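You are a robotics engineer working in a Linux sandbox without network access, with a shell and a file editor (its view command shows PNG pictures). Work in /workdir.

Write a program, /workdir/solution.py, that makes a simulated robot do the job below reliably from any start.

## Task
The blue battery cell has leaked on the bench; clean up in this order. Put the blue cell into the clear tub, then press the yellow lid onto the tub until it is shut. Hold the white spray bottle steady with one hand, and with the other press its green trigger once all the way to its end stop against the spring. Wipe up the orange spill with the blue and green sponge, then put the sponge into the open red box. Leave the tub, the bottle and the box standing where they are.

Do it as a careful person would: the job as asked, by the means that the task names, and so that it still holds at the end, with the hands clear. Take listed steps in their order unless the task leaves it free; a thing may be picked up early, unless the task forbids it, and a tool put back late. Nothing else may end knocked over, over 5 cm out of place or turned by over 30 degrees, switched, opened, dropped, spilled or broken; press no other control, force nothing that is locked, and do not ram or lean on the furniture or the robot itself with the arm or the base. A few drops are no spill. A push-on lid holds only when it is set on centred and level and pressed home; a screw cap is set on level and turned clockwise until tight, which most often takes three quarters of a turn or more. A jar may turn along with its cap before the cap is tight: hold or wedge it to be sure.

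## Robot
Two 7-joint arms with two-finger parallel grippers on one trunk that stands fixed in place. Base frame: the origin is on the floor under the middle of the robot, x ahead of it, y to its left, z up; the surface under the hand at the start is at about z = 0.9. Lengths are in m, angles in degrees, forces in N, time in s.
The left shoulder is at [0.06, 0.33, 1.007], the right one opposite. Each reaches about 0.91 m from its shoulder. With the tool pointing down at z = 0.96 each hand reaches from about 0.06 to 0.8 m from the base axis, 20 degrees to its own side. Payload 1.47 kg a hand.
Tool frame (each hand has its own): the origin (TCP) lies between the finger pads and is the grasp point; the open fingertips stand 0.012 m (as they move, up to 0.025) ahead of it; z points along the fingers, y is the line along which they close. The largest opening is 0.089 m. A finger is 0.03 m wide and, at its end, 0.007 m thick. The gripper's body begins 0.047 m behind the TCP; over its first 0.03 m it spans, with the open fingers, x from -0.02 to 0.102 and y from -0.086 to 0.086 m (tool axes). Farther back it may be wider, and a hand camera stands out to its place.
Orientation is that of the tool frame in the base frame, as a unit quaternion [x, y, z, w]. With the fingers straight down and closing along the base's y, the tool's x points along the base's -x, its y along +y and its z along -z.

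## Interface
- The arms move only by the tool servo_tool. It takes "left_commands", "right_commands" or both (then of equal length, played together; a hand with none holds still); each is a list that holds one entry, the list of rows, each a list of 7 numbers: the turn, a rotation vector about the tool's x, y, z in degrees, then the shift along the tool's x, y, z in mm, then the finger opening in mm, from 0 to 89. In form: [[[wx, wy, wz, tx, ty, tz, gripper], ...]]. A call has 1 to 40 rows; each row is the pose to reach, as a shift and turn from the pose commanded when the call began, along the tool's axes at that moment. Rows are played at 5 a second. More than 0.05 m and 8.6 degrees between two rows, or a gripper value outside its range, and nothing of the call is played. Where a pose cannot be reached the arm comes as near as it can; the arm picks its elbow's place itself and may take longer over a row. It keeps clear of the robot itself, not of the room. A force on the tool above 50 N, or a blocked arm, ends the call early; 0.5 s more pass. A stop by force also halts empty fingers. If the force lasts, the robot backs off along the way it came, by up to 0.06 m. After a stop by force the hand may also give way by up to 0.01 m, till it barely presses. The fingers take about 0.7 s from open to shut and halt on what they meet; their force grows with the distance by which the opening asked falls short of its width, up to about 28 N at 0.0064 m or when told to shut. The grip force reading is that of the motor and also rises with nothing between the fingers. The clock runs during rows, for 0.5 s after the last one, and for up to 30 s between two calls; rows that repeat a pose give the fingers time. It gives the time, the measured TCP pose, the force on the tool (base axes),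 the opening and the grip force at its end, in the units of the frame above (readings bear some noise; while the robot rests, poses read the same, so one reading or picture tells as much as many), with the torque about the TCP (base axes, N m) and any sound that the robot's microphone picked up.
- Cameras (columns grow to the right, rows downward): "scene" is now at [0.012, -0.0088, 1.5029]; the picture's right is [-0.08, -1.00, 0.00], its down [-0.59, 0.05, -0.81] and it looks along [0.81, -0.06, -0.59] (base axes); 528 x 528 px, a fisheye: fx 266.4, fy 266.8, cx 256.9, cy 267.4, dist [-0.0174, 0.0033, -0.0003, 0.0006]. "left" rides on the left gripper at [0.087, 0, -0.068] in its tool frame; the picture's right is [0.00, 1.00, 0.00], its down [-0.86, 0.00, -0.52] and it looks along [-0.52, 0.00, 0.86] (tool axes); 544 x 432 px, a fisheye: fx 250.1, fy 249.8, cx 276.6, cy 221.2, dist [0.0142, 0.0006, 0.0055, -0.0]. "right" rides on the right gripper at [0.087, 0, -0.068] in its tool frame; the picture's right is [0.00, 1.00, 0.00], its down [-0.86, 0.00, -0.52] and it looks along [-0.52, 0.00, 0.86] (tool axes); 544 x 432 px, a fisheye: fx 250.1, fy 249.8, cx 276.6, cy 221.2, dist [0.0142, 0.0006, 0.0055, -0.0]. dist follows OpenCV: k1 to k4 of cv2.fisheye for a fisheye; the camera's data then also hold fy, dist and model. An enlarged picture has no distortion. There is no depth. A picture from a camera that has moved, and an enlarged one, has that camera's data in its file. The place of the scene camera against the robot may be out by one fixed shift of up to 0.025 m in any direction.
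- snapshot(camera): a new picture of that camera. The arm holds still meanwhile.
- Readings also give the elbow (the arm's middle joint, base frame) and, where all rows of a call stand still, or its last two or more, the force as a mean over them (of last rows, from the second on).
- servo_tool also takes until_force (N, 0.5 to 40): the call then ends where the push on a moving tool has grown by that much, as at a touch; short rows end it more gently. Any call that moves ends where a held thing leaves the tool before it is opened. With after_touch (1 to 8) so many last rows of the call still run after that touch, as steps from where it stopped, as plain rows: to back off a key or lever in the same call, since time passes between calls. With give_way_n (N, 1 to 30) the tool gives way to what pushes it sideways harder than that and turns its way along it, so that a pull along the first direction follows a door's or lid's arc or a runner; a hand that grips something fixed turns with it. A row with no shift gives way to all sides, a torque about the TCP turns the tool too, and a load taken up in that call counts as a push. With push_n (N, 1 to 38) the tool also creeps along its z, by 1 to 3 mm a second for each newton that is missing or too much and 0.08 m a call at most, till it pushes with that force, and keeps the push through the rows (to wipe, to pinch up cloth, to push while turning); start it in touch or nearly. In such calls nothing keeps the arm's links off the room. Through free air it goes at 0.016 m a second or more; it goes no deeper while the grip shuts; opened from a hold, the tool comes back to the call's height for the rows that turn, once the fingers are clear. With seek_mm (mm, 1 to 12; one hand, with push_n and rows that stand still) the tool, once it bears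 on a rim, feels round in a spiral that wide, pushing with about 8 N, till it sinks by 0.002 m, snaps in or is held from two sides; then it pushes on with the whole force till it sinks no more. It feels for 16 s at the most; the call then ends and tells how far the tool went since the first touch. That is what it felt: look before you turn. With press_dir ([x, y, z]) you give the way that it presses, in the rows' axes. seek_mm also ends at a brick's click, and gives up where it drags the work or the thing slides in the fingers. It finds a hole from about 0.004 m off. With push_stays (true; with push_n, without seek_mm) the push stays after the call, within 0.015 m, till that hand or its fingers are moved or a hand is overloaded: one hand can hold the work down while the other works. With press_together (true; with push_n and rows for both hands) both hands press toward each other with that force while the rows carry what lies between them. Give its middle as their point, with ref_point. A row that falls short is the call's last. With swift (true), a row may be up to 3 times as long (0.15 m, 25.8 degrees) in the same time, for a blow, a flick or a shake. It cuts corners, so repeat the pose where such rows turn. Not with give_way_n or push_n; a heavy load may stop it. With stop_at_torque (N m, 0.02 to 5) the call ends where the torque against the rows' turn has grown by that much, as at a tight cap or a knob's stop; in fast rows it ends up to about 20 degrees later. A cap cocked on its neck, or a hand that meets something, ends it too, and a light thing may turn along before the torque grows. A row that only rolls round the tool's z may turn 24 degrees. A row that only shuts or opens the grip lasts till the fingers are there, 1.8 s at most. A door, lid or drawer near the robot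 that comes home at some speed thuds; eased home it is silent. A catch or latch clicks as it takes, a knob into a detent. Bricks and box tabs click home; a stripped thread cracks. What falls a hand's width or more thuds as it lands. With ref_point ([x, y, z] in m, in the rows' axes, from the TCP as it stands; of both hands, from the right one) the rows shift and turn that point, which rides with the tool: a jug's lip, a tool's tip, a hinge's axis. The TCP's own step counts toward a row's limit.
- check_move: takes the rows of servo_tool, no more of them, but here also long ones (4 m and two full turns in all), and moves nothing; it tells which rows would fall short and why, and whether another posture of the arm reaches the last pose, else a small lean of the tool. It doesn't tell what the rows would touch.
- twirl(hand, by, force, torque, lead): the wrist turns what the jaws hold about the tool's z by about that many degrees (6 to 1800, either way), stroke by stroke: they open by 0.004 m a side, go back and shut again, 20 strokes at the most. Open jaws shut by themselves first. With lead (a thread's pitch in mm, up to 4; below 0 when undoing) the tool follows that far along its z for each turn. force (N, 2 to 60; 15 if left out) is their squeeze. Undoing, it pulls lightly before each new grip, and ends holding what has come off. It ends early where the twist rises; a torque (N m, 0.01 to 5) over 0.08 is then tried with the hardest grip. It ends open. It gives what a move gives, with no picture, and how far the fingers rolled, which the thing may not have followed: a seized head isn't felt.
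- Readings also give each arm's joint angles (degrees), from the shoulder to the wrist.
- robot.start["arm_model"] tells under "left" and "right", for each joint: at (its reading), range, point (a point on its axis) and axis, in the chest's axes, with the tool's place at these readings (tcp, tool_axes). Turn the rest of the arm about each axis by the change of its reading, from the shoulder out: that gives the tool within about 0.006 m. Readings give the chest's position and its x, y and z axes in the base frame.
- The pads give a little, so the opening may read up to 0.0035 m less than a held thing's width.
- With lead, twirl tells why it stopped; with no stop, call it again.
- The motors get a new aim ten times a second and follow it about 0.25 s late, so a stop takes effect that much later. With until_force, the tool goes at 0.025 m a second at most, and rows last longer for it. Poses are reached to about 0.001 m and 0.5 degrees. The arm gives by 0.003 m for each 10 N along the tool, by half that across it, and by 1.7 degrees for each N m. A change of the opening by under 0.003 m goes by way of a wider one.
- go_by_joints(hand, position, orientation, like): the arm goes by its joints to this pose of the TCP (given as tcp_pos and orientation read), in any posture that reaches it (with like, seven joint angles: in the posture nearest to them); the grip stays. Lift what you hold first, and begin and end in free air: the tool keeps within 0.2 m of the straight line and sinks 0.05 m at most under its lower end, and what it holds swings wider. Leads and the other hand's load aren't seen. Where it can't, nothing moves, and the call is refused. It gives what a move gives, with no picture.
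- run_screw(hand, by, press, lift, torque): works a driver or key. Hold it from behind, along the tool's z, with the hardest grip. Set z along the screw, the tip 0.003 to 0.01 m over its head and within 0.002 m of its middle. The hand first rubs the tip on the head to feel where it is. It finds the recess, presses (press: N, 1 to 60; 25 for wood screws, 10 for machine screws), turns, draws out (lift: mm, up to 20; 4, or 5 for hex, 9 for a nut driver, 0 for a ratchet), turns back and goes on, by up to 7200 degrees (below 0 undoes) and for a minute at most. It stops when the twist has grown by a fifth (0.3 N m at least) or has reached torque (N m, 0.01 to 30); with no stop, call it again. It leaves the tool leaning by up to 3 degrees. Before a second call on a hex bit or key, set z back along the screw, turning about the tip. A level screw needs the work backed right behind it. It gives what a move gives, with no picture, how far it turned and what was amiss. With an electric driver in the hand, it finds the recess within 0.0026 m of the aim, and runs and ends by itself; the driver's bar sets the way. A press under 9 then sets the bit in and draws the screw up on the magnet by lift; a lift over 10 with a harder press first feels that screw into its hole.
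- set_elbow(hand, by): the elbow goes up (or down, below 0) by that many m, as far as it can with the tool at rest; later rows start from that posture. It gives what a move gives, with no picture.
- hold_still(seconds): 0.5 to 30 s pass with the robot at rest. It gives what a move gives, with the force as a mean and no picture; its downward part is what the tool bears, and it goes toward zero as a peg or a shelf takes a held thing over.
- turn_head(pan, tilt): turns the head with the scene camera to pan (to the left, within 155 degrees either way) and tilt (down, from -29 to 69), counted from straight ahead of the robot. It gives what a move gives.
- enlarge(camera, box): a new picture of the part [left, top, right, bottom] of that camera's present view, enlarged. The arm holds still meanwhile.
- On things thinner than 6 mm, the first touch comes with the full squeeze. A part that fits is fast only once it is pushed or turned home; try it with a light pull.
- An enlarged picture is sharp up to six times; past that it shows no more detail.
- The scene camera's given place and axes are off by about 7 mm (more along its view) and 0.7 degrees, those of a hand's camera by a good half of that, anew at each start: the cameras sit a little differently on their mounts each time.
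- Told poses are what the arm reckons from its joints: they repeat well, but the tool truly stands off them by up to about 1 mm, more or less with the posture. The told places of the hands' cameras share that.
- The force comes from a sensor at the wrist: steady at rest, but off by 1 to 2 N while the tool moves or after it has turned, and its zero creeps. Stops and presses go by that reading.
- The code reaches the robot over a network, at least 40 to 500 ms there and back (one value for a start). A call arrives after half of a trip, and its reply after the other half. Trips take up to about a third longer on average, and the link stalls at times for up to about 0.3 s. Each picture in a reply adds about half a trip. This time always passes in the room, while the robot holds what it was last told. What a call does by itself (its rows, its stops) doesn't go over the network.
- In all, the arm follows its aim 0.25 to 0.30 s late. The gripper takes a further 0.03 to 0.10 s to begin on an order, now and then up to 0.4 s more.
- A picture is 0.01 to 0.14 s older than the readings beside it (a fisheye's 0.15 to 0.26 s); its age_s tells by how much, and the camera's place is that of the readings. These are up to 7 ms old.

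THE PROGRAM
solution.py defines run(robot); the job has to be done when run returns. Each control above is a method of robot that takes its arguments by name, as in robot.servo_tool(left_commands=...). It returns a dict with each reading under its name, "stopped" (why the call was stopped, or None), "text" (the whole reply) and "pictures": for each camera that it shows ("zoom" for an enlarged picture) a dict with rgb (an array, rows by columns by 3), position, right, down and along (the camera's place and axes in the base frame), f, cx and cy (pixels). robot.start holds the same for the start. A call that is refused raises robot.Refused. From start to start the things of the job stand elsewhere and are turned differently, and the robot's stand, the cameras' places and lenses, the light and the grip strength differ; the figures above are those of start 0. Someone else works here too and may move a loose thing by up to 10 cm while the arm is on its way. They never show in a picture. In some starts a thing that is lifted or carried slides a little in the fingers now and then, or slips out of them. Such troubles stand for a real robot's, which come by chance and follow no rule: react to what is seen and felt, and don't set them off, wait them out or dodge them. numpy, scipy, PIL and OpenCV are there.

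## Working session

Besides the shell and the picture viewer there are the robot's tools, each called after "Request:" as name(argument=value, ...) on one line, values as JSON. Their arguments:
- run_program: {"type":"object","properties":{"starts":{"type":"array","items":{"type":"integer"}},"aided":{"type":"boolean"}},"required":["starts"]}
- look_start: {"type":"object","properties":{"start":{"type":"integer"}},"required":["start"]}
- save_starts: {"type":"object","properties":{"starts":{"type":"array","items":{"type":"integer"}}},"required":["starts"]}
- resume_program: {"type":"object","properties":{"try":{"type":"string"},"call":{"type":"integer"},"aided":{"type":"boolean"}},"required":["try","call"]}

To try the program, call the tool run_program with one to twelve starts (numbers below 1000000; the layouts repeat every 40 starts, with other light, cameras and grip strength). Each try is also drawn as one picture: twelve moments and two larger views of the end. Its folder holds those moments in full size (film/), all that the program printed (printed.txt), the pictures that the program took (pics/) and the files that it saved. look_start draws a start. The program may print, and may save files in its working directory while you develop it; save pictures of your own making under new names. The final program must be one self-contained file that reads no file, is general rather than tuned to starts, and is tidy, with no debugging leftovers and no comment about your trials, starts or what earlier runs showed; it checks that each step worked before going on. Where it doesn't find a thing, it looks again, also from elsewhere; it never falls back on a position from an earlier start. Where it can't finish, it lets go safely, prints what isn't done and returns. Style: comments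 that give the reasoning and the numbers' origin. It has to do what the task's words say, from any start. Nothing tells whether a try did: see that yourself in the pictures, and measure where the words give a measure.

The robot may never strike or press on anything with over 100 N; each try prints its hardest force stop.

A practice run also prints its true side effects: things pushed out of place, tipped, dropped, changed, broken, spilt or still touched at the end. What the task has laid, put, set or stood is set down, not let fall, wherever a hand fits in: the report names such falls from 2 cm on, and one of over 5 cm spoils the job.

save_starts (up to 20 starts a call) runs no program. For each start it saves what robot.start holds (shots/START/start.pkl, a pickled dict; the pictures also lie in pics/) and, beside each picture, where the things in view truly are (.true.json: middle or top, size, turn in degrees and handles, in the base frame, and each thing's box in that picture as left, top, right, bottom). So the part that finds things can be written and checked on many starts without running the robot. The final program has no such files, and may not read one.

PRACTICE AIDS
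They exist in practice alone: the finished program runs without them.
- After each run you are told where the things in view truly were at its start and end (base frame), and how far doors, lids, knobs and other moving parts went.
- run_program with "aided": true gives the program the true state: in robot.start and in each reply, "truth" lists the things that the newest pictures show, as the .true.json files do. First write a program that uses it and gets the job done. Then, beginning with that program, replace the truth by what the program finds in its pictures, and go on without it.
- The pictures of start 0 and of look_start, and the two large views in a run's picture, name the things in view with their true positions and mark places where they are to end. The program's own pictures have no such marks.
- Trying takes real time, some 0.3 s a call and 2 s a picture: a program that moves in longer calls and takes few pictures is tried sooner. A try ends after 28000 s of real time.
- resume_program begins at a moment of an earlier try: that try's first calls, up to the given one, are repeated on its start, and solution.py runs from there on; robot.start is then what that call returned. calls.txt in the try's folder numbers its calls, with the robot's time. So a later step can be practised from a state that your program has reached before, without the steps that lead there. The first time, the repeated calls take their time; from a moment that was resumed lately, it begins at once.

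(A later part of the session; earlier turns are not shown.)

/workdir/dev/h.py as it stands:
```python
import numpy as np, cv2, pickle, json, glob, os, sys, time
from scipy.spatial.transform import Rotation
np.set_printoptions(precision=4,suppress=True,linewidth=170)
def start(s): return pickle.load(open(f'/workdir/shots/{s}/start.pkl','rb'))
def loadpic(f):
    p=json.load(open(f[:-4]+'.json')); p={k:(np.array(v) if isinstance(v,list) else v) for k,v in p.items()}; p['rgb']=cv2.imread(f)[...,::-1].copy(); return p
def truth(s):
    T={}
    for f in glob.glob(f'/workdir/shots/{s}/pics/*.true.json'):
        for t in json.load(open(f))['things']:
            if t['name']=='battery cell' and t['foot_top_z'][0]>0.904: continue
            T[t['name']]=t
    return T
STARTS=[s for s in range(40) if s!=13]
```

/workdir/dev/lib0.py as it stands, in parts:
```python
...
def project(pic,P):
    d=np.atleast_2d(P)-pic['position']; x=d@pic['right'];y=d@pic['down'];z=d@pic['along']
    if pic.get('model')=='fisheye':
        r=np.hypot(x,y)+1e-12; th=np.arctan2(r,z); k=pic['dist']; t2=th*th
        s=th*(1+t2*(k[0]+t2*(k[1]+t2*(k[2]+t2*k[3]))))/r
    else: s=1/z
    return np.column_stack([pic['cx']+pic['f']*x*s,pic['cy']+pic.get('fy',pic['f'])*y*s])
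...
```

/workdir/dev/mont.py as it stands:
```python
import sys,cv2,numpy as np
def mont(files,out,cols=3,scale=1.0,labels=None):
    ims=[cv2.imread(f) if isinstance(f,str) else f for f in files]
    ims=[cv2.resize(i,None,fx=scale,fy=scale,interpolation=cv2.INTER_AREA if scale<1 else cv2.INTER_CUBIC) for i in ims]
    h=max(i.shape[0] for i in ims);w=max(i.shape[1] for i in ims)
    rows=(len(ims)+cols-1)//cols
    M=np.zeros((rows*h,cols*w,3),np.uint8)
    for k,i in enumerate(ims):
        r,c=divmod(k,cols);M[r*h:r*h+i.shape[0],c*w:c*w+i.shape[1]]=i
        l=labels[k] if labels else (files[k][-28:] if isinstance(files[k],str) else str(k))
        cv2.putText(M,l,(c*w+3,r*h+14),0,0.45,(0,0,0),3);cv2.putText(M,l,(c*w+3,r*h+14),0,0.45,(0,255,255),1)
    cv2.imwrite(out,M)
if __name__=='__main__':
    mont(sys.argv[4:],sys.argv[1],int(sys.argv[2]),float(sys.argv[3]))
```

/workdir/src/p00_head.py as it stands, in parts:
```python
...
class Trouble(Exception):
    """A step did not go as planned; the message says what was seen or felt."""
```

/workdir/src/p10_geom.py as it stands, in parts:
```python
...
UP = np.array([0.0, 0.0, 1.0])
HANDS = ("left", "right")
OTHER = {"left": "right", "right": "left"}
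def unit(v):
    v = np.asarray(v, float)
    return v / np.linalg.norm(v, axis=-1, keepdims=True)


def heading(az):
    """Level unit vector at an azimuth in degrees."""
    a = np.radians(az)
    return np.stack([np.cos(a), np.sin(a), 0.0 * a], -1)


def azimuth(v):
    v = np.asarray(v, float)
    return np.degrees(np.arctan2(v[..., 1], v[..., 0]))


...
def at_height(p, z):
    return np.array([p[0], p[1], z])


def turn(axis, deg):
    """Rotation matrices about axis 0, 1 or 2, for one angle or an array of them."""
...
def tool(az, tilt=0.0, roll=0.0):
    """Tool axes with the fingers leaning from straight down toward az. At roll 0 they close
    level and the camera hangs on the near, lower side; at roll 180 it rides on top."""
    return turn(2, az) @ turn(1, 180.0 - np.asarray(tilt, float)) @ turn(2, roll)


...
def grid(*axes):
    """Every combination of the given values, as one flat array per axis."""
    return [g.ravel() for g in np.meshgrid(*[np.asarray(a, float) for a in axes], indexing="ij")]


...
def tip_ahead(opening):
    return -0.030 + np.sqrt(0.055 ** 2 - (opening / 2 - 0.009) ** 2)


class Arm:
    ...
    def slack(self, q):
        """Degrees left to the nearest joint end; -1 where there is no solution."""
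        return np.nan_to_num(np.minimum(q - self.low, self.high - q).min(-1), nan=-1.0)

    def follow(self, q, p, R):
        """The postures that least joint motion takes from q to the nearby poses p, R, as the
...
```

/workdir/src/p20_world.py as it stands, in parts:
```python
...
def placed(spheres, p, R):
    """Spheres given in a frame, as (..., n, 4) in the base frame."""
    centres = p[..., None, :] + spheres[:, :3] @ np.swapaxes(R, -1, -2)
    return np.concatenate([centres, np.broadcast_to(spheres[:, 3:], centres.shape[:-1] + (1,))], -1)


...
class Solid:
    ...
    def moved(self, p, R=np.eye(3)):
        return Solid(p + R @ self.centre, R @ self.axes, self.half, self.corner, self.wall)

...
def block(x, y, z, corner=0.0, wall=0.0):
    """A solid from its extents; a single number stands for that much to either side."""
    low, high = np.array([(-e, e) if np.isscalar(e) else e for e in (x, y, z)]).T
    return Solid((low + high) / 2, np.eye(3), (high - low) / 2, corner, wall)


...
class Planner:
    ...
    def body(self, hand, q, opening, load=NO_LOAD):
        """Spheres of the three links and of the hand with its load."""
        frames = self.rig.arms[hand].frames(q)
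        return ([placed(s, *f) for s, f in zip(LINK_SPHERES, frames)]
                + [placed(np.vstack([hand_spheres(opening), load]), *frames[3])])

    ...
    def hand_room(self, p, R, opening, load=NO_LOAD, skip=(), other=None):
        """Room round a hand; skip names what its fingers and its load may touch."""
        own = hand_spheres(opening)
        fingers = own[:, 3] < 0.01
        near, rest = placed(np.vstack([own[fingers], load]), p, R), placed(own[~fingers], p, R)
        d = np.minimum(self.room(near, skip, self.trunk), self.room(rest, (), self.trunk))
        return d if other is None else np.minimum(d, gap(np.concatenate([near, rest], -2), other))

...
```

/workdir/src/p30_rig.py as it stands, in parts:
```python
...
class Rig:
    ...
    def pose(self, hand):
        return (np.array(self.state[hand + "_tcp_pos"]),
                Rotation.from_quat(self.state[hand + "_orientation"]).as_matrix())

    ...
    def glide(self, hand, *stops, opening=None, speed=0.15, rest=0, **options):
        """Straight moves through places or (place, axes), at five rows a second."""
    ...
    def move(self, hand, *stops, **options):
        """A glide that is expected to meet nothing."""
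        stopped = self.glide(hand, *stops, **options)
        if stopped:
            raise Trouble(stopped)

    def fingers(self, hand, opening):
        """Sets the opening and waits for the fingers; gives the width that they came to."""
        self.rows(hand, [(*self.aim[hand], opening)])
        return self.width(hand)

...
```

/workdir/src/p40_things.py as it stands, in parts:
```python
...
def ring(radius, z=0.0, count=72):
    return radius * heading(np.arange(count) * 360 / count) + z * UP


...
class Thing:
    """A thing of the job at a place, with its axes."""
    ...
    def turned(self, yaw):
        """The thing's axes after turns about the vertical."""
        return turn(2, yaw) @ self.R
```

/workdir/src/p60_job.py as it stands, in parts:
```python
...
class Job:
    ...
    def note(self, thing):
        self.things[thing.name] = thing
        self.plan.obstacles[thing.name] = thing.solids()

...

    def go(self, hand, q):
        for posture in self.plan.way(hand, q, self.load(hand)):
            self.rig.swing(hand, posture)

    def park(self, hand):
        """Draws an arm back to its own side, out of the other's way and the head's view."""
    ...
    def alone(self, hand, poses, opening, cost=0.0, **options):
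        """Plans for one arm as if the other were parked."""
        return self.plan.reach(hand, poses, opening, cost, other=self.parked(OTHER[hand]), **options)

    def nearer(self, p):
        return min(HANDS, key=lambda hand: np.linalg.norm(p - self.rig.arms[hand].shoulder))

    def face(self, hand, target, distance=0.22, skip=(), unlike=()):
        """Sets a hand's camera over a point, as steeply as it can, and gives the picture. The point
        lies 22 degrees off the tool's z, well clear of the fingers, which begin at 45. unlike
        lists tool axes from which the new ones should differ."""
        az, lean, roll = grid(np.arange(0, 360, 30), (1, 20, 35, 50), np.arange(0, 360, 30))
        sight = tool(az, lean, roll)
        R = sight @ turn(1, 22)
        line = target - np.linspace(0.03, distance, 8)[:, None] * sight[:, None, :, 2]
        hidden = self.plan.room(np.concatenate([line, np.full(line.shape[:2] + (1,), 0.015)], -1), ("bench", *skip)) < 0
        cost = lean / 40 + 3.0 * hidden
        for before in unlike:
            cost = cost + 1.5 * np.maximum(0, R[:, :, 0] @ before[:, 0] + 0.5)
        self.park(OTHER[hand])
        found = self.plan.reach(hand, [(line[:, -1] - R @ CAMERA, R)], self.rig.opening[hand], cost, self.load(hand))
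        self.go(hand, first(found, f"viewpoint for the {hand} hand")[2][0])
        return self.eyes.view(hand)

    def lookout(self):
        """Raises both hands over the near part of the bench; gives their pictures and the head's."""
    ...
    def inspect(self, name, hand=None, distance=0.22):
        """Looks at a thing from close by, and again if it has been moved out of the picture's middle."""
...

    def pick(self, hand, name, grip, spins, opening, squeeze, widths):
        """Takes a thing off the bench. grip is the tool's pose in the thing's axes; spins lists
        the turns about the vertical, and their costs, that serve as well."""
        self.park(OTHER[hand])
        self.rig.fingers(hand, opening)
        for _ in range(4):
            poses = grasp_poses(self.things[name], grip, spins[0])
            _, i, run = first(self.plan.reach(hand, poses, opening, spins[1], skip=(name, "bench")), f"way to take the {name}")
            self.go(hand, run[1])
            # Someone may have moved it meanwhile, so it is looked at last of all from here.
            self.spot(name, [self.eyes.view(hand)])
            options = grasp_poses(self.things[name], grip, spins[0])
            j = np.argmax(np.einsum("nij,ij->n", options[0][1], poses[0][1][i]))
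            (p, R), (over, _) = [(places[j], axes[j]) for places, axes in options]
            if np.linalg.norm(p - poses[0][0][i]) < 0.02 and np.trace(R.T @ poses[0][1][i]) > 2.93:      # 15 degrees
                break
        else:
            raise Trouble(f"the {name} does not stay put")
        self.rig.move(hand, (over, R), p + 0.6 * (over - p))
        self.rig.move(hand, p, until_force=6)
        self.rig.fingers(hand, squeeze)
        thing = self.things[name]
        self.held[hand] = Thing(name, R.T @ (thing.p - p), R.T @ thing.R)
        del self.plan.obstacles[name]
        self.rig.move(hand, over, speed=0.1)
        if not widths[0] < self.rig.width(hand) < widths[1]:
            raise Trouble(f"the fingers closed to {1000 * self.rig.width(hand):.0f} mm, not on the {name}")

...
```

```bash
cd /workdir && python3 - <<'E'
s=open('src/p60_job.py').read()
a=s.index('    def pick(self')
s=s[:a]+'''    def approach(self, hand, name, runs, opening, skip):
        """runs(thing) offers runs of poses at a thing, and their costs. Goes to the last pose of
        the best. Someone may have moved the thing meanwhile, so it is looked at once more from
        there; gives the run as that look corrects it."""
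        self.park(OTHER[hand])
        for _ in range(4):
            before = self.things[name]
            poses, cost = runs(before)
            found = self.plan.reach(hand, poses, opening, cost, self.load(hand), skip)
            _, i, postures = first(found, f"way for the {hand} hand to the {name}")
            self.go(hand, postures[-1])
            shift = self.spot(name, [self.eyes.view(hand)])
            if shift < 0.02 and np.trace(before.R.T @ self.things[name].R) > 2.95:      # 13 degrees
                return [(p[i], R[i]) for p, R in runs(self.things[name])[0]]
        raise Trouble(f"the {name} does not stay put")

    def take(self, hand, name, squeeze):
        """Shuts the fingers on a thing and notes how it lies in the hand."""
        thing, (p, R) = self.things[name], self.rig.pose(hand)
        self.rig.fingers(hand, squeeze)
        self.held[hand] = Thing(name, R.T @ (thing.p - p), R.T @ thing.R)
        del self.plan.obstacles[name]

    def let_go(self, hand, opening):
        """Opens the fingers and notes the thing where they leave it."""
        held, (p, R) = self.held[hand], self.rig.pose(hand)
        self.rig.fingers(hand, opening)
        self.held[hand] = None
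        self.note(Thing(held.name, p + R @ held.p, R @ held.R))

    def lower(self, hand, p, force=2.0, beyond=0.006):
        """Goes straight down to where the hand or its load should touch; tells whether it did."""
        self.rig.move(hand, p + 0.015 * UP, speed=0.06, rest=1)
        return bool(self.rig.glide(hand, p - beyond * UP, speed=0.012, until_force=force))


def first(found, what):
    if not found:
        raise Trouble(f"there is no {what}")
    return found[0]


def holding(held, p, R):
    """Tool poses that bring a held thing, given in tool axes, to the poses p, R."""
    R = R @ held.R.T
    return p - R @ held.p, R
'''
s=s.replace('''        lies 22 degrees off the tool's z, well clear of the fingers, which begin at 45. unlike
        lists tool axes from which the new ones should differ."""''','''        lies 20 degrees off the tool's z, or 5 past a load; the fingers begin at 45. unlike lists
        tool axes from which the new ones should differ."""''')
s=s.replace("R = sight @ turn(1, 22)","R = sight @ turn(1, 5 if self.held[hand] else 20)")
open('src/p60_job.py','w').write(s)
E
cat > src/p70_carry.py <<'E'

# ---------------------------------------------------------------- carrying the cell and the sponge

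# Openings to approach, to hold and to let go. The sponge is soft: 38 mm holds it without a deep waist.
OPENINGS = {"cell": (0.060, 0.0, 0.028), "sponge": (0.086, 0.038, 0.064)}
HOME = {"cell": "tub", "sponge": "box"}


def standing(cell):
    return abs(cell.R[2, 2]) > 0.7


def grips(thing):
    """Tool poses, in the thing's axes, that take it across its width from above. The fingers may
    lean along it, which is what reaches a far tub or box."""
    upright = thing.name == "cell" and standing(thing)
    along = thing.R[:, 2] if thing.name == "cell" and not upright else thing.R[:, 0]
    for lean, roll in ((0, 0), (20, 180), (20, 0), (35, 180), (50, 180), (60, 180)):
        R = tool(azimuth(along), lean, roll)
        # The pads' middle is 12 mm ahead of the TCP and 12 mm from the tips, which are 30 mm wide.
        lowest = BENCH + 0.003 - 0.012 * R[2, 2] + 0.015 * abs(R[2, 0])
        p = at_height(thing.p, thing.p[2] + 0.014 if upright else max(lowest, thing.p[2])) - 0.012 * R[:, 2]
        yield lean / 60, (thing.R.T @ (p - thing.p), thing.R.T @ R)


def grasp_runs(thing, grip):
    """The grasp, and the pose 7 cm back from it, halfway between upward and along the fingers."""
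    if thing.name == "cell" and standing(thing):
        side, askew = np.arange(0, 360, 15), 0
    else:
        side, askew = grid((0, 180), (0, -10, 10, -20, 20))      # the fingers straighten a thing that lies askew
    axes = thing.turned(side + askew)
    p, R = thing.p + axes @ grip[0], axes @ grip[1]
    return [(p, R), (p + 0.07 * unit(UP - R[..., 2]), R)], np.abs(askew) / 10


def stow_runs(home, held):
    """The held thing set on the floor of the tub or the box, and the pose from which it goes down."""
    if held.name == "cell":
        yaw, pitch, x, lift = grid(np.arange(0, 360, 15), (0, 90, 180, 270), (0, -0.012, 0.012, -0.024, 0.024), (0, 0.008))
        axes = turn(2, yaw) @ turn(1, pitch) @ turn(2, -azimuth(held.R[1]) + 90)
        shift = x[:, None] * heading(yaw)
        cost = np.abs(x) / 0.04
    else:
        yaw, pitch, x, y, lift = grid(np.arange(0, 360, 10), (0, -15, 15, -30, 30), (0, -0.018, 0.018), (0, -0.008, 0.008), (0, 0.012))
        axes = turn(2, yaw) @ turn(1, pitch) @ turn(0, 0 if held.R[2, 2] < 0 else 180)
        axes, shift = home.R @ axes, np.column_stack([x, y, 0 * x]) @ home.R.T
        cost = np.abs(pitch) / 20 + np.abs(x) / 0.1 + np.abs(y) / 0.05
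    filling = placed(FILLING[held.name], shift, axes)
    under = (filling[..., 2] - filling[..., 3]).min(-1)
    p, R = holding(held, home.p + shift + (FLOOR + lift - under)[:, None] * UP, axes)
    cost = np.where(R[:, 2, 2] < -0.3, cost + lift / 0.008, np.inf)
    return [(p, R), (p + (home.middle()[2] - BENCH + 0.015) * UP, R)], cost


def in_hand(name, grip):
    return Thing(name, -grip[1].T @ grip[0], grip[1].T)


def grasp_cost(job, hand, thing, grip):
    poses, cost = grasp_runs(thing, grip)
    found = job.alone(hand, poses, OPENINGS[thing.name][0], cost, skip=(thing.name, "bench"))
    return found[0][0] if found else np.inf


def stow_cost(job, hand, held):
    poses, cost = stow_runs(job.things[HOME[held.name]], held)
    load = placed(FILLING[held.name], held.p, held.R)
    found = job.alone(hand, poses, OPENINGS[held.name][2], cost, load=load, skip=(held.name, "bench"))
    return found[0][0] if found else np.inf


def choose_grip(job, name, errand=lambda hand, held: 0.0):
    """The hand and grip that take a thing best and also serve for its errand and for stowing it.
    One that cannot stow it comes last: the thing then has to be set down and taken anew."""
    options = []
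    for hand in HANDS:
        for cost, grip in grips(job.things[name]):
            cost += grasp_cost(job, hand, job.things[name], grip)
            if np.isfinite(cost):
                held = in_hand(name, grip)
                options.append((cost + errand(hand, held) + min(stow_cost(job, hand, held), 8.0), hand, grip))
    options = sorted((o for o in options if np.isfinite(o[0])), key=lambda o: o[0])
    return first(options, f"way to take the {name}")[1:]


def pick(job, name, hand, grip):
    wide, squeeze, _ = OPENINGS[name]
    job.rig.fingers(hand, wide)
    (p, R), (over, _) = job.approach(hand, name, lambda thing: grasp_runs(thing, grip), wide, (name, "bench"))
    job.rig.move(hand, (over, R), p + 0.7 * (over - p))
    job.rig.move(hand, p, until_force=6)
    job.take(hand, name, squeeze)
    job.rig.move(hand, over, speed=0.1)
    job.check_hold(hand)


def set_down_for_regrip(job, hand):
    """Sets the held thing on a free spot of the bench, turned so that a grip which can stow it fits."""
    held = job.held[hand]
    name, level = held.name, job.things[held.name]
    takers = sorted(((cost + stow_cost(job, h, in_hand(name, grip)), h, grip) for h in HANDS for cost, grip in grips(level)),
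                    key=lambda o: o[0])
    _, taker, grip = first([o for o in takers if np.isfinite(o[0])], f"way into the {HOME[name]}")
    x, y, yaw = grid(np.arange(0.2, 0.7, 0.05), np.arange(-0.5, 0.51, 0.05), np.arange(0, 360, 45))
    places, axes = np.column_stack([x, y, 0 * x + level.p[2]]), level.turned(yaw)
    room = job.plan.room(np.column_stack([places, 0 * x])[:, None], ("bench",))
    cost = np.where((room > 0.08) & (job.bench.inside(places) > 0.08), np.hypot(x - 0.45, y) * 5 + 0.1 / room, np.inf)
    p, R = holding(held, places, axes)
    job.park(OTHER[hand])
    for _, i, postures in job.plan.reach(hand, [(p, R), (p + 0.06 * UP, R)], OPENINGS[name][2], cost, job.load(hand), ("bench",), keep=40):
        if grasp_cost(job, taker, Thing(name, places[i], axes[i]), grip) < 2.0:
            job.go(hand, postures[-1])
            job.lower(hand, p[i], beyond=0.012)
            job.let_go(hand, OPENINGS[name][0])
            job.rig.move(hand, p[i] + 0.06 * UP)
            return
    raise Trouble(f"there is no free spot to set the {name} down")


def is_home(job, name):
    """Whether the thing, as last seen, lies within the walls of its tub or box."""
    home = job.things[HOME[name]]
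    x, y, z = home.R.T @ (job.things[name].p - home.p)
    return z < 0.05 and (np.hypot(x, y) < 0.042 if name == "cell" else abs(x) < 0.06 and abs(y) < 0.04)


def stow(job, name):
    """Brings the cell into the tub or the sponge into the box, from the bench or from a hand."""
    home, release = HOME[name], OPENINGS[name][2]
    for _ in range(3):
        if not job.holder(name):
            if is_home(job, name):
                return
            pick(job, name, *choose_grip(job, name))
        hand = job.holder(name)
        if np.isfinite(stow_cost(job, hand, job.held[hand])):
            break
        set_down_for_regrip(job, hand)
    else:
        raise Trouble(f"no grip brings the {name} into the {home}")
    (p, R), (over, _) = job.approach(hand, home, lambda thing: stow_runs(thing, job.held[hand]), release, ("bench",))
    job.check_hold(hand)
    job.rig.move(hand, (over, R))
    job.lower(hand, p, beyond=0.008)
    job.let_go(hand, release)
    job.rig.move(hand, over, speed=0.08)
    view = job.inspect(home, hand)
    job.spot(name, [view])
    if not is_home(job, name):
        raise Trouble(f"the {name} is not in the {home}")


def tub_the_cell(job):
    job.inspect("tub")
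    stow(job, "cell")


def box_the_sponge(job):
    if not job.holder("sponge"):
        job.inspect("box")
    stow(job, "sponge")
E
cat > src/p72_lid.py <<'E'

# ---------------------------------------------------------------- the lid

# The lid is wider than the fingers open. So it is slid till it juts out over the bench's edge,
# with its middle 15 mm inside, and is pinched there, the tips 12 mm deep.
INSET, PINCH = 0.015, LID_RADIUS - 0.012 + tip_ahead(LID_HEIGHT)


def pinch_run(lid, az, roll):
    """Level fingers, one under and one over the lid: the pinch, and the pose 4 cm before it."""
    R = tool(az, 88, roll)
    p = lid + LID_HEIGHT / 2 * UP - PINCH * heading(az)
    return [(p, R), (p - 0.04 * R[..., 2], R)]


def pinched(roll):
    """The lid in the axes of the tool that pinches it."""
    R = tool(0, 90, roll).T
    return Thing("lid", R @ np.array([PINCH, 0, -LID_HEIGHT / 2]), R)


def cover_runs(tub, held):
    """The lid over the tub, its far side 10 degrees down, so that the skirt hooks over the far rim
    while the lower finger still keeps the near side up."""
    az = np.arange(0, 360, 10)
    p, R = holding(held, tub.p + (TUB_HEIGHT + 0.002) * UP + BEYOND * heading(az), turn(2, az) @ turn(1, 10))
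    return [(p, R), (p + 0.04 * UP, R)], 0.0


BEYOND = 0.005


def slide_runs(lid, goal):
    """The fingers, 70 mm apart, stand behind the lid like the sides of a V and so keep it centred."""
    way = unit(goal - lid)
    R = tool(azimuth(way), 0, np.array([0, 180]))
    behind = (0.014 + np.sqrt(LID_RADIUS ** 2 - 0.035 ** 2)) * way
    low = (0.0025 + tip_ahead(0.07)) * UP
    start, end = lid - behind + low - 0.014 * way, goal - behind + low
    return [(end + 0 * R[:, 0], R), (start + 0 * R[:, 0], R), (start + 0.07 * UP + 0 * R[:, 0], R)], 0.0


def choose_edge(job):
    """The hand, the spot at the bench's edge and the pinch there, for which all of the way works."""
    lid, tub = job.things["lid"].p, job.things["tub"]
    spots, inward = job.bench.edge_spots(INSET)
    index, slant, roll = grid(range(len(spots)), np.arange(-60, 61, 15), (90, -90))
    index = index.astype(int)
    way = np.linspace(lid, spots, 12).swapaxes(0, 1)
    free = job.plan.room(np.concatenate([way[:, :, None] + ring(LID_RADIUS, 0.008, 12), np.full(way.shape[:2] + (12, 1), 0.008)], -1),
                         ("bench", "lid")).min(-1) > 0
    cost = np.where(free[index], 4 * np.linalg.norm(spots[index] - lid, axis=-1) + np.abs(slant) / 100, np.inf)
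    options = []
    for hand in HANDS:
        for side in (90, -90):
            held = pinched(side)
            cover = job.alone(hand, cover_runs(tub, held)[0], 0.015, load=placed(FILLING["lid"], held.p, held.R), skip=("tub", "lid"))
            run = pinch_run(spots[index], inward[index] + slant, side)
            for total, i, _ in cover and job.alone(hand, run, 0.03, np.where(roll == side, cost, np.inf), skip=("bench", "lid"), keep=12):
                slide = job.alone(hand, slide_runs(lid, spots[index[i]])[0], 0.07, skip=("bench", "lid"))
                if slide:
                    options.append((total + cover[0][0] + slide[0][0], hand, spots[index[i]], inward[index[i]] + slant[i], side))
    return first(sorted(options, key=lambda o: o[0]), "way to pinch the lid")[1:]


def slide_lid(job, hand, goal):
    job.rig.fingers(hand, 0.07)
    (end, R), (start, _), (over, _) = job.approach(hand, "lid", lambda lid: slide_runs(lid.p, goal), 0.07, ("bench", "lid"))
    job.rig.move(hand, (over, R), start + 0.02 * UP)
    job.rig.move(hand, start, until_force=5)
    job.rig.move(hand, end, speed=0.06, rest=1)
    back = end + 0.012 * unit(start - end)
    job.rig.move(hand, back, back + 0.08 * UP)
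    job.note(Thing("lid", goal, np.eye(3)))


def pinch_lid(job, hand, az, roll):
    job.inspect("lid", hand)
    job.rig.fingers(hand, 0.03)
    run = pinch_run(job.things["lid"].p, az, roll)
    job.go(hand, first(job.plan.reach(hand, run, 0.03, skip=("bench", "lid")), "way to pinch the lid")[2][-1])
    job.eyes.view(hand)
    (p, R), _ = run
    job.rig.move(hand, (p, R), until_force=5)
    job.take(hand, "lid", 0.0)
    job.held[hand] = pinched(roll)
    job.rig.move(hand, p + 0.04 * UP, speed=0.08)
    job.check_hold(hand)
    job.eyes.view(hand)


def cover_tub(job, hand):
    (p, R), (over, _) = job.approach(hand, "tub", lambda tub: cover_runs(tub, job.held[hand]), 0.015, ("tub",))
    job.check_hold(hand)
    job.eyes.view("scene")
    job.rig.move(hand, (over, R))
    if not job.lower(hand, p):
        job.rig.move(hand, over)
        raise Trouble("the lid met no rim")
    p = job.rig.pose(hand)[0] - (BEYOND + PULL) * heading(azimuth(R[:, 2]))
    job.rig.move(hand, p, speed=0.01)
    job.eyes.view(hand)
    job.rig.aim[hand] = (p + 0.002 * UP, R)
    job.let_go(hand, 0.015)
    job.rig.move(hand, p - 0.022 * R[:, 2], speed=0.015)
    job.rig.move(hand, p - 0.04 * R[:, 2], p - 0.04 * R[:, 2] + 0.05 * UP)


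PULL = 0.0


def press_runs(lid):
    """Shut fingers on the lid's middle; where they lean, it is their lower corner that presses."""
    az, lean, roll = grid(np.arange(0, 360, 20), (0, 20, 35, 50), (0, 180))
    R = tool(az, lean, roll)
    corner = -0.015 * np.sign(R[:, 2, 0].round(6))[:, None] * R[:, :, 0]
    p = at_height(lid.p, BENCH + SHUT_HEIGHT) - tip_ahead(0.0) * R[:, :, 2] - corner
    return [(p, R), (p + 0.06 * UP, R)], lean / 30


def press_lid(job, hand):
    job.rig.fingers(hand, 0.0)
    (p, R), (over, _) = job.approach(hand, "lid", press_runs, 0.0, ("lid", "tub"))
    job.rig.move(hand, (over, R))
    job.lower(hand, p + 0.004 * UP, beyond=0.01)
    job.rig.glide(hand, p - 0.012 * UP, speed=0.005, until_force=20)
    heard = "snap" in job.rig.state["text"]
    job.rig.move(hand, p + 0.01 * UP, speed=0.05)
    job.lower(hand, p)
    job.rig.move(hand, over)
    if not heard:
        raise Trouble("the lid did not snap")


def shut_the_tub(job):
    hand, spot, az, roll = choose_edge(job)
    axes = []
    for _ in range(3):
        job.face(hand, job.things["lid"].p, 0.2, ("lid",), axes)
        axes.append(job.rig.pose(hand)[1])
    job.inspect("tub", hand)
    job.face(hand, job.things["tub"].middle(), 0.2, ("tub",), [job.rig.pose(hand)[1]])
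    slide_lid(job, hand, spot)
    pinch_lid(job, hand, az, roll)
    cover_tub(job, hand)
    job.inspect("lid", hand)
    press_lid(job, hand)
    job.inspect("lid", hand)
E
cat > src/p74_spray.py <<'E'

# ---------------------------------------------------------------- the spray

TRIGGER = np.array([0.046, 0.0, 0.209])     # near the trigger's free end, in the bottle's axes
STROKE = 0.017                              # how far that point travels to the end stop


def hold_runs(bottle):
    """Holds close to the trigger's height, so that its push cannot tip the bottle: by the flat
    sides of the head, from any side that is square to them, or by the collar from behind."""
    tilt, roll = grid(np.arange(-60, 91, 15), (0, 180))
    head = tool(0 * tilt, tilt, roll), np.tile([-0.012, 0, 0.249], (len(tilt), 1)), np.abs(tilt - 20) / 150
    az, tilt, roll = grid((-30, -15, 15, 30), (75, 90), (0, 180))
    collar = tool(az, tilt, roll), np.tile([0, 0, 0.208], (len(az), 1)), 0.8 + np.abs(az) / 60
    R, pads, cost = (np.concatenate(both) for both in zip(head, collar))
    p, R = bottle.p + (pads - 0.013 * R[:, :, 2]) @ bottle.R.T, bottle.R @ R
    return [(p, R), (p - 0.07 * R[:, :, 2], R)], cost


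def trigger_runs(bottle):
    """Shut fingers, flat, push the trigger back: with their tip where they come from the front,
    with their corner or their side where they come from the side."""
    slant, tilt, roll = grid(np.arange(-120, 121, 10), (90, 75, 60, 105), (90, -90))
    R = bottle.R @ tool(180 + slant, tilt, roll)
    back = -bottle.R[:, 0]
    side = 0.015 * np.clip(np.abs(slant) / 40, 0, 1) * np.sign(R[:, :, 0] @ back)
    depth = tip_ahead(0.0) - 0.012 * np.clip((np.abs(slant) - 50) / 30, 0, 1)
    p = bottle.p + bottle.R @ TRIGGER - side[:, None] * R[:, :, 0] - depth[:, None] * R[:, :, 2]
    cost = (np.abs(slant) / 100) ** 3 + np.abs(tilt - 90) / 60
    return [(p + (STROKE + 0.004) * back, R), (p, R), (p - 0.035 * back, R)], cost


def choose_hold(job, bottle):
    """The hand and the hold that leave the other hand the best way to the trigger, or None."""
    options = []
    (holds, hold_cost), (pushes, push_cost) = hold_runs(bottle), trigger_runs(bottle)
    for hand in HANDS:
        if job.plan.reach(OTHER[hand], pushes, 0.0, push_cost, skip=("bottle",), other=None):
            for cost, i, postures in job.alone(hand, holds, 0.06, hold_cost, skip=("bottle",), keep=8):
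                holder = np.concatenate(job.plan.body(hand, postures[0], 0.024))
                for more, _, _ in job.plan.reach(OTHER[hand], pushes, 0.0, push_cost, skip=("bottle",), other=holder):
                    options.append((cost + more, hand, i))
    return min(options, default=None)


def push_trigger(job, hand):
    """One stroke, in steps of 2 mm, till the spring's gentle rise gives way to the stop's steep one."""
    rig, holder, bottle = job.rig, OTHER[hand], job.things["bottle"]
    poses, cost = trigger_runs(bottle)
    back = -bottle.R[:, 0]
    rig.fingers(hand, 0.0)
    _, i, postures = first(job.plan.reach(hand, poses, 0.0, cost, skip=("bottle",)), "way to the trigger")
    job.go(hand, postures[-1])
    p, R = poses[1][0][i], poses[1][1][i]
    job.eyes.view(hand)
    rig.move(hand, (p - 0.012 * back, R), speed=0.05, rest=3)
    zero, anchor, steady = rig.force(hand), rig.pose(holder)[0], rig.aim[holder]
    log = []
    for step in np.arange(-0.010, 0.040, 0.002):
        rig.move(hand, p + step * back, speed=0.02, rest=2)
        force = (zero - rig.force(hand)) @ back
        log.append((step, force))
        if force > 20 or step % 0.008 < 1e-6:
            job.eyes.view(hand)
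        if force > 20:
            break
    rig.move(hand, p - 0.035 * back, speed=0.04)


def spray(job):
    job.inspect("bottle")
    choice = choose_hold(job, job.things["bottle"])
    if choice is None:
        raise Trouble("the two hands cannot both reach the bottle")
    _, hand, index = choice

    def runs(bottle):
        poses, cost = hold_runs(bottle)
        return poses, np.where(np.arange(len(cost)) == index, cost, np.inf)

    job.rig.fingers(hand, 0.06)
    (p, R), (over, _) = job.approach(hand, "bottle", runs, 0.06, ("bottle",))
    job.rig.move(hand, (over, R))
    job.rig.move(hand, p, until_force=4)
    if not 0.018 < job.rig.fingers(hand, 0.0) < 0.036:
        raise Trouble("the fingers did not close on the bottle's head")
    push_trigger(job, OTHER[hand])
    job.park(OTHER[hand])
    job.rig.fingers(hand, 0.06)
    job.rig.move(hand, over, speed=0.08)
E
cat > src/p76_wipe.py <<'E'

# ---------------------------------------------------------------- the spill

SWATH = np.array([0.030, 0.018])    # half length and half width of the part of the sponge that bears


def stroke_runs(job, held, spill):
    """Straight strokes over the spill, with the sponge turned any way, each cut to the longest
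    piece on which the hand stays clear. Gives the runs (end, start, over the start), and which
    spill points each one covers."""
    yaw, axis, lane = grid(np.arange(0, 360, 15), (0, 1), np.arange(-0.06, 0.061, 0.01))
    axis = axis.astype(int)
    along, across = heading(yaw + 90 * axis), heading(yaw + 90 * axis + 90)
    middle = at_height(spill.mean(0), BENCH + 0.016) + lane[:, None] * across
    u = np.einsum("npk,nk->np", spill - middle[:, None], along)
    near = np.abs(np.einsum("npk,nk->np", spill - middle[:, None], across)) < SWATH[1 - axis][:, None]
    steps = np.linspace(np.where(near, u, 0).min(1) - 0.025, np.where(near, u, 0).max(1) + 0.025, 9).T
    p, R = holding(held, middle[:, None] + steps[..., None] * along[:, None], (turn(2, yaw) @ face_down(held))[:, None])
    free = np.zeros(steps.shape, bool)
    useful = near.any(1)
    free[useful] = job.plan.hand_room(p[useful], R[useful], OPENINGS["sponge"][1], placed(FILLING["sponge"], held.p, held.R),
                                      ("bench", "sponge")) > 0.006
    length = np.zeros(steps.shape, int)
    for k in range(steps.shape[1]):
        length[:, k] = (length[:, k - 1] + 1) * free[:, k]
    rows, last = np.arange(len(yaw)), length.argmax(1)
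    begin = np.minimum(last - length[rows, last] + 1, last)
    reach = SWATH[axis][:, None] - 0.005
    covered = near & (u > steps[rows, begin][:, None] - reach) & (u < steps[rows, last][:, None] + reach) & (last > begin)[:, None]
    return [(p[rows, last], R[:, 0]), (p[rows, begin], R[:, 0]), (p[rows, begin] + 0.04 * UP, R[:, 0])], covered


def face_down(held):
    """The sponge's axes when it lies flat under the fingers, whichever face is up."""
    return turn(0, 0 if held.R[2, 2] < 0 else 180)


def best_stroke(job, hand, held, spill):
    poses, covered = stroke_runs(job, held, spill)
    cost = np.where(covered.any(1), 6 * (1 - covered.mean(1)), np.inf)
    found = job.alone(hand, poses, OPENINGS["sponge"][1], cost, load=placed(FILLING["sponge"], held.p, held.R), skip=("bench", "sponge"))
    return [(total, [(p[i], R[i]) for p, R in poses], postures[-1], covered[i]) for total, i, postures in found]


def wipe(job):
    job.inspect("box")
    job.spill = find_spill([job.face(job.nearer(job.spill.mean(0)), job.spill.mean(0))], job)
    if not job.holder("sponge"):
        job.inspect("sponge")

        def errand(hand, held):
            return min((stroke[0] for stroke in best_stroke(job, hand, held, job.spill[::4])), default=np.inf)

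        pick(job, "sponge", *choose_grip(job, "sponge", errand))
    hand, middle = job.holder("sponge"), job.spill.mean(0)
    for _ in range(4):
        left = job.spill
        while len(left):
            _, ((end, R), (start, _), (over, _)), posture, covered = first(best_stroke(job, hand, job.held[hand], left), "way to wipe the spill")
            job.go(hand, posture)
            job.rig.move(hand, (over, R))
            job.check_hold(hand)
            if not job.lower(hand, start + 0.004 * UP, force=2.5, beyond=0.012):
                raise Trouble("the sponge did not touch the bench")
            z = job.rig.pose(hand)[0][2]
            job.rig.move(hand, at_height(end, z), at_height(start, z), speed=0.08)
            job.rig.move(hand, over)
            left = left[~covered]
        job.spill = find_spill([job.face(hand, middle)], job)
        if not len(job.spill):
            return
    raise Trouble("some of the spill is left")
E
python3 - <<'E'
s=open('/workdir/src/p60_job.py').read()
s=s.replace('''    def go(self, hand, q):''','''    def holder(self, name):
        return next((hand for hand in HANDS if self.held[hand] and self.held[hand].name == name), None)

    def check_hold(self, hand):
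        """The cell and the lid keep the fingers apart; the sponge shows in the grip force."""
        name, width = self.held[hand].name, self.rig.width(hand)
        low, high = {"cell": (0.012, 0.024), "lid": (0.004, 0.013), "sponge": (0.030, 0.065)}[name]
        if not low < width < high:
            raise Trouble(f"the {name} is not in the fingers, which stand {1000 * width:.0f} mm apart")

    def go(self, hand, q):''')
open('/workdir/src/p60_job.py','w').write(s)
E
```

```text
(no output)
```

```bash
cd /workdir && cat > src/p45_bench.py <<'E'


class Bench:
    """The bench top: a rectangle with its middle, its axes and its half sides."""

    def __init__(self, middle, yaw, half):
        self.p, self.R, self.half = at_height(middle, BENCH), turn(2, yaw), np.asarray(half, float)

    def inside(self, P):
        """How far points lie within the nearest edge."""
        return (self.half - np.abs((P - self.p) @ self.R)[..., :2]).min(-1)

    def edge_spots(self, inset):
        """Spots along all edges, that far inside, and the azimuth that leads inward from each."""
        spots, inward = [], []
        for axis, side in ((0, -1), (0, 1), (1, -1), (1, 1)):
            out, length = side * self.R[:, axis], self.half[1 - axis] - 0.08
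            for t in np.arange(-length, length, 0.04):
                spots.append(self.p + (self.half[axis] - inset) * out + t * self.R[:, 1 - axis])
                inward.append(azimuth(-out))
        return np.array(spots), np.array(inward)

    def solids(self):
        """The top, 4 cm thick, and the frame and drawers under it, which stand 2 cm back."""
        x, y = self.half
        return [solid.moved(self.p, self.R) for solid in (block(x, y, (-0.04, 0)), block(x - 0.02, y, (-BENCH, -0.04)))]
E
cat > dev/fix.py <<'E'
def dev_frame(lid):
    """bench frame from the lid's truth: start-1 frame -> base"""
    R=turn(2,lid['yaw']+90); return at_height(lid['centre'],0)-R@np.array([0.42,0.3,0]),R
def dev_world(job,lid):
    o,R=dev_frame(lid)
    job.bench=Bench(o+R@np.array([0.7,0.15,0]),lid['yaw']+90,(0.4,0.7))
    O=job.plan.obstacles
    O['bench']=job.bench.solids()
    O['clutter']=[b.moved(o,R) for b in (block((0.655,0.815),(-0.335,-0.105),(0.9,0.97)),block((0.76,0.815),(-0.33,-0.2),(0.9,1.03)),block((0.71,0.81),(-0.175,-0.125),(0.9,1.13)),
        block((0.76,0.92),(0.26,0.46),(0.9,0.98)),block((0.83,1.05),(0.55,0.8),(0.9,1.04)),block((1.03,1.1),(-0.55,0.02),(0.9,1.04)),block((0.57,0.79),(-0.53,-0.35),(0.9,0.925)),
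        block((0.3,1.2),(-1.2,-0.6),(0,1.02)),block((0.75,1.3),(-1.2,-0.6),(0,2)),block((0.2,1.2),(0.9,1.5),(0,1.1)))]
def true_thing(name,t):
    if name=='sponge':
        C=np.array(t['corners']); e=C[1]-C[0]
        if np.linalg.norm(e[:2])<0.075: e=C[2]-C[1]
        return Thing(name,t['centre'],turn(2,azimuth(e)))
    foot=at_height(t['centre'],t['foot_top_z'][0] if name=='lid' else 0.9)
    if name=='cell': return Thing(name,t['centre'],np.eye(3) if t['tilt']<45 else turn(2,t['yaw'])@turn(1,90))
    if name=='bottle': return Thing(name,foot+0.0045*heading(t['yaw']),turn(2,t['yaw']+180))
    return Thing(name,foot,turn(2,t['yaw']) if name=='box' else np.eye(3))
NAMES={'cell':'battery cell','tub':'sample tub','lid':'tub lid','sponge':'cleaning sponge','box':'reject box','bottle':'spray bottle'}
E
cat > dev/spills.py <<'E'
from h import *
from lib0 import project
out={}
for s in STARTS:
    r=[]
    for c in ('left','right','scene'):
        p=start(s)['pictures'][c]
        X,Y=np.meshgrid(np.arange(.15,1,.003),np.arange(-.6,.6,.003)); P=np.stack([X.ravel(),Y.ravel(),0*X.ravel()+.9],1)
        uv=np.clip(np.round(project(p,P)).astype(int),0,[p['rgb'].shape[1]-1,p['rgb'].shape[0]-1]); hsv=cv2.cvtColor(p['rgb'],cv2.COLOR_RGB2HSV)[uv[:,1],uv[:,0]].astype(int)
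        m=((hsv[:,0]>7)&(hsv[:,0]<20)&(hsv[:,1]>60)&(hsv[:,2]>110)).reshape(X.shape).astype(np.uint8)
        m=cv2.morphologyEx(m,cv2.MORPH_OPEN,np.ones((4,4),np.uint8)); n,l,st,_=cv2.connectedComponentsWithStats(m)
        if n>1:
            k=1+st[1:,4].argmax(); r.append((st[k,4]*(0.8 if c=='scene' else 1),P[(l==k).ravel()]))
    if r:
        S=max(r,key=lambda x:x[0])[1]; out[s]=S; print(s,S.mean(0),len(S),np.ptp(S,axis=0))
    else: print(s,'none')
pickle.dump(out,open('spills.pkl','wb'))
E
cd dev && python3 spills.py
```

```text
0 [0.7963 0.1065 0.9   ] 330 [0.054 0.069 0.   ]
1 [0.5187 0.0052 0.9   ] 395 [0.057 0.075 0.   ]
2 [ 0.467  -0.0449  0.9   ] 397 [0.057 0.078 0.   ]
3 [ 0.6065 -0.0998  0.9   ] 355 [0.054 0.069 0.   ]
4 [ 0.5625 -0.0516  0.9   ] 410 [0.057 0.081 0.   ]
5 [ 0.5172 -0.001   0.9   ] 412 [0.057 0.081 0.   ]
6 [ 0.435  -0.4325  0.9   ] 384 [0.057 0.075 0.   ]
7 [0.4321 0.4327 0.9   ] 364 [0.069 0.06  0.   ]
8 [0.6103 0.0033 0.9   ] 370 [0.054 0.072 0.   ]
9 [ 0.5695 -0.0498  0.9   ] 418 [0.057 0.078 0.   ]
10 [ 0.4109 -0.0051  0.9   ] 420 [0.06  0.078 0.   ]
11 [ 0.5609 -0.053   0.9   ] 421 [0.06  0.081 0.   ]
12 [ 0.5624 -0.0442  0.9   ] 356 [0.051 0.072 0.   ]
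14 [ 0.568  -0.0455  0.9   ] 364 [0.054 0.072 0.   ]
15 [ 0.5579 -0.098   0.9   ] 424 [0.06  0.078 0.   ]
16 [ 0.5124 -0.0459  0.9   ] 410 [0.06  0.075 0.   ]
17 [0.5644 0.0013 0.9   ] 379 [0.057 0.075 0.   ]
18 [0.5643 0.0011 0.9   ] 386 [0.057 0.075 0.   ]
19 [ 0.5663 -0.0569  0.9   ] 412 [0.057 0.078 0.   ]
20 [ 0.5658 -0.0543  0.9   ] 399 [0.057 0.078 0.   ]
21 [0.737  0.0474 0.9   ] 292 [0.045 0.069 0.   ]
22 [ 0.5684 -0.0521  0.9   ] 397 [0.057 0.075 0.   ]
23 [0.414  0.0011 0.9   ] 375 [0.054 0.075 0.   ]
24 [0.5548 0.0046 0.9   ] 362 [0.054 0.075 0.   ]
25 [ 0.5171 -0.1004  0.9   ] 419 [0.06  0.081 0.   ]
26 [ 0.5153 -0.0527  0.9   ] 396 [0.057 0.075 0.   ]
27 [ 0.5646 -0.0066  0.9   ] 376 [0.057 0.075 0.   ]
28 [ 0.4658 -0.0481  0.9   ] 413 [0.06  0.078 0.   ]
29 [0.5067 0.0049 0.9   ] 433 [0.06  0.078 0.   ]
30 [0.4159 0.1007 0.9   ] 418 [0.057 0.081 0.   ]
31 [0.6129 0.0031 0.9   ] 358 [0.054 0.072 0.   ]
32 [ 0.5723 -0.0007  0.9   ] 382 [0.054 0.075 0.   ]
33 [ 0.5605 -0.0979  0.9   ] 394 [0.057 0.075 0.   ]
34 [ 0.4151 -0.2975  0.9   ] 391 [0.057 0.078 0.   ]
35 [ 0.5683 -0.0037  0.9   ] 399 [0.057 0.078 0.   ]
36 [ 0.5192 -0.0986  0.9   ] 362 [0.054 0.072 0.   ]
37 [ 0.5183 -0.0474  0.9   ] 409 [0.057 0.078 0.   ]
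38 [ 0.5103 -0.1973  0.9   ] 363 [0.054 0.072 0.   ]
39 [ 0.6155 -0.0458  0.9   ] 378 [0.054 0.075 0.   ]
```

```bash
cd /workdir && cat > dev/mock.py <<'E'
# kinematic dry run of the planning on saved layouts: python3 mock.py [starts]
from h import *
import traceback
SRC=sorted(glob.glob('/workdir/src/p*.py'))
for f in SRC:
    if 'p5' not in f and 'p9' not in f: exec(compile(open(f).read(),f,'exec'))
exec(open('/workdir/dev/fix.py').read())
SP=pickle.load(open('/workdir/dev/spills.pkl','rb'))
LIDS={0:(0.88,-0.2,90),21:(0.83,-0.25,90),8:(0.52,0.3,-90),31:(0.52,0.3,-90)}
class Eyes:
    def __init__(s,rig): pass
    def view(s,c): return None
def locate(name,views,job): return job.things[name]
def find_spill(views,job): return job.spill[:0] if job.holder('sponge') else job.spill
class Bot:
    class Refused(Exception): pass
    def __init__(s,st): s.start=dict(st); s.st={k:v for k,v in st.items() if k not in('pictures','arm_model')}; s.st.update(stopped=None,text='snap'); s.legs=0; s.deg=0; s.nrows=0
    def set(s,h,q):
        p,R=s.job.rig.arms[h].pose(q); s.st=dict(s.st); s.st[h+'_joint angles']=q; s.st[h+'_tcp_pos']=p; s.st[h+'_orientation']=Rotation.from_matrix(R).as_quat()
    def go_by_joints(s,hand,position,orientation,like):
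        s.legs+=1; s.deg+=np.abs(np.array(like)-s.st[hand+'_joint angles']).max(); s.set(hand,np.array(like)); s.st['stopped']=None; return s.st
    def servo_tool(s,until_force=None,**k):
        h='left' if 'left_commands' in k else 'right'; arm=s.job.rig.arms[h]; q=np.array(s.st[h+'_joint angles']); p0,R0=s.job.rig.aim[h]
        for r in k[h+'_commands'][0]:
            s.nrows+=1
            q,miss=arm.follow(q,p0+R0@np.array(r[3:6])/1000,R0@Rotation.from_rotvec(r[:3],degrees=True).as_matrix())
            if miss>0.002 or arm.slack(q)<0: s.warn.add(f'short:{s.step}')
        s.set(h,q); g=r[6]/1000; held=s.job.held[h]
        s.st[h+'_grip_width']=max(g,{'cell':0.018,'lid':0.009,'sponge':0.038}[held.name] if held else 0.024)
        s.st['stopped']='touch' if until_force in(2,2.5,20) else None
        return s.st
def setup(n):
    T=truth(n); bot=Bot(start(n)); job=Job(bot); bot.job=job; bot.warn=set(); bot.step='survey'
    if n in LIDS: T['tub lid']={'centre':[*LIDS[n][:2],0.905],'yaw':LIDS[n][2],'foot_top_z':[0.9,0.909]}
    job.lookout(); dev_world(job,T['tub lid'])
    for k,v in NAMES.items(): job.note(true_thing(k,T[v]))
    job.spill=SP[n][::2]
    for h in HANDS: job.park(h)
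    return bot,job
if __name__=='__main__':
  steps=os.environ.get('STEPS','tub_the_cell,shut_the_tub,spray,wipe,box_the_sponge').split(',')
  for n in [int(a) for a in sys.argv[1:]] or STARTS:
    t=time.time(); bot,job=setup(n); out=[]
    for st in steps:
        bot.step=st; l=bot.legs
        try: globals()[st](job); out.append(f'{bot.legs-l}')
        except Trouble as e:
            out.append(f'[{st}: {e}]')
            for h in HANDS:
                if job.held[h]: job.held[h]=None
            for h in HANDS: bot.set(h,job.rest[h]); job.rig.state=bot.st; job.rig.aim[h]=job.rig.pose(h)
    print(n,*out,'deg',int(bot.deg),'rows',bot.nrows,bot.warn or '',f'{time.time()-t:.0f}s',flush=True)
E
cd dev && timeout 500 python3 mock.py 1 2 3
```

```text
1 4 16 8 12 [box_the_sponge: there is no way into the box] deg 2327 rows 287  23s
2 5 18 7 10 [box_the_sponge: there is no way into the box] deg 2509 rows 292  30s
3 [tub_the_cell: there is no way into the tub] 16 10 8 [box_the_sponge: there is no way into the box] deg 2236 rows 256  16s
```

```bash
cd /workdir && ls runs/008_start1/pics runs/008_start20/pics runs/009_start9/pics | grep -v json | tr '\n' ' '; python3 dev/mont.py dev/m.png 3 0.9 runs/003_start1/pics/020_zoom.png runs/003_start1/pics/021_zoom.png runs/003_start1/pics/019_scene.png $(ls runs/009_start9/pics/*zoom.png | sed -n '2p;3p;5p')
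```

```text
runs/008_start1/pics: 000_left.png 000_right.png 000_scene.png 002_right.png 003_zoom.png 004_right.png 005_zoom.png 009_right.png 010_zoom.png 016_right.png 017_zoom.png 019_right.png 023_left.png 024_zoom.png 029_left.png 033_left.png 036_left.png 040_left.png 043_left.png 047_left.png 050_left.png 053_left.png 054_zoom.png 055_scene.png 056_zoom.png 058_left.png 062_scene.png 063_zoom.png  runs/008_start20/pics: 000_left.png 000_right.png 000_scene.png 003_scene.png  runs/009_start9/pics: 000_left.png 000_right.png 000_scene.png 004_scene.png 007_right.png 008_zoom.png 014_right.png 015_zoom.png 018_right.png 019_zoom.png 025_scene.png 026_zoom.png 028_scene.png 029_zoom.png 031_scene.png 032_zoom.png 034_right.png 035_zoom.png 036_scene.png 
```

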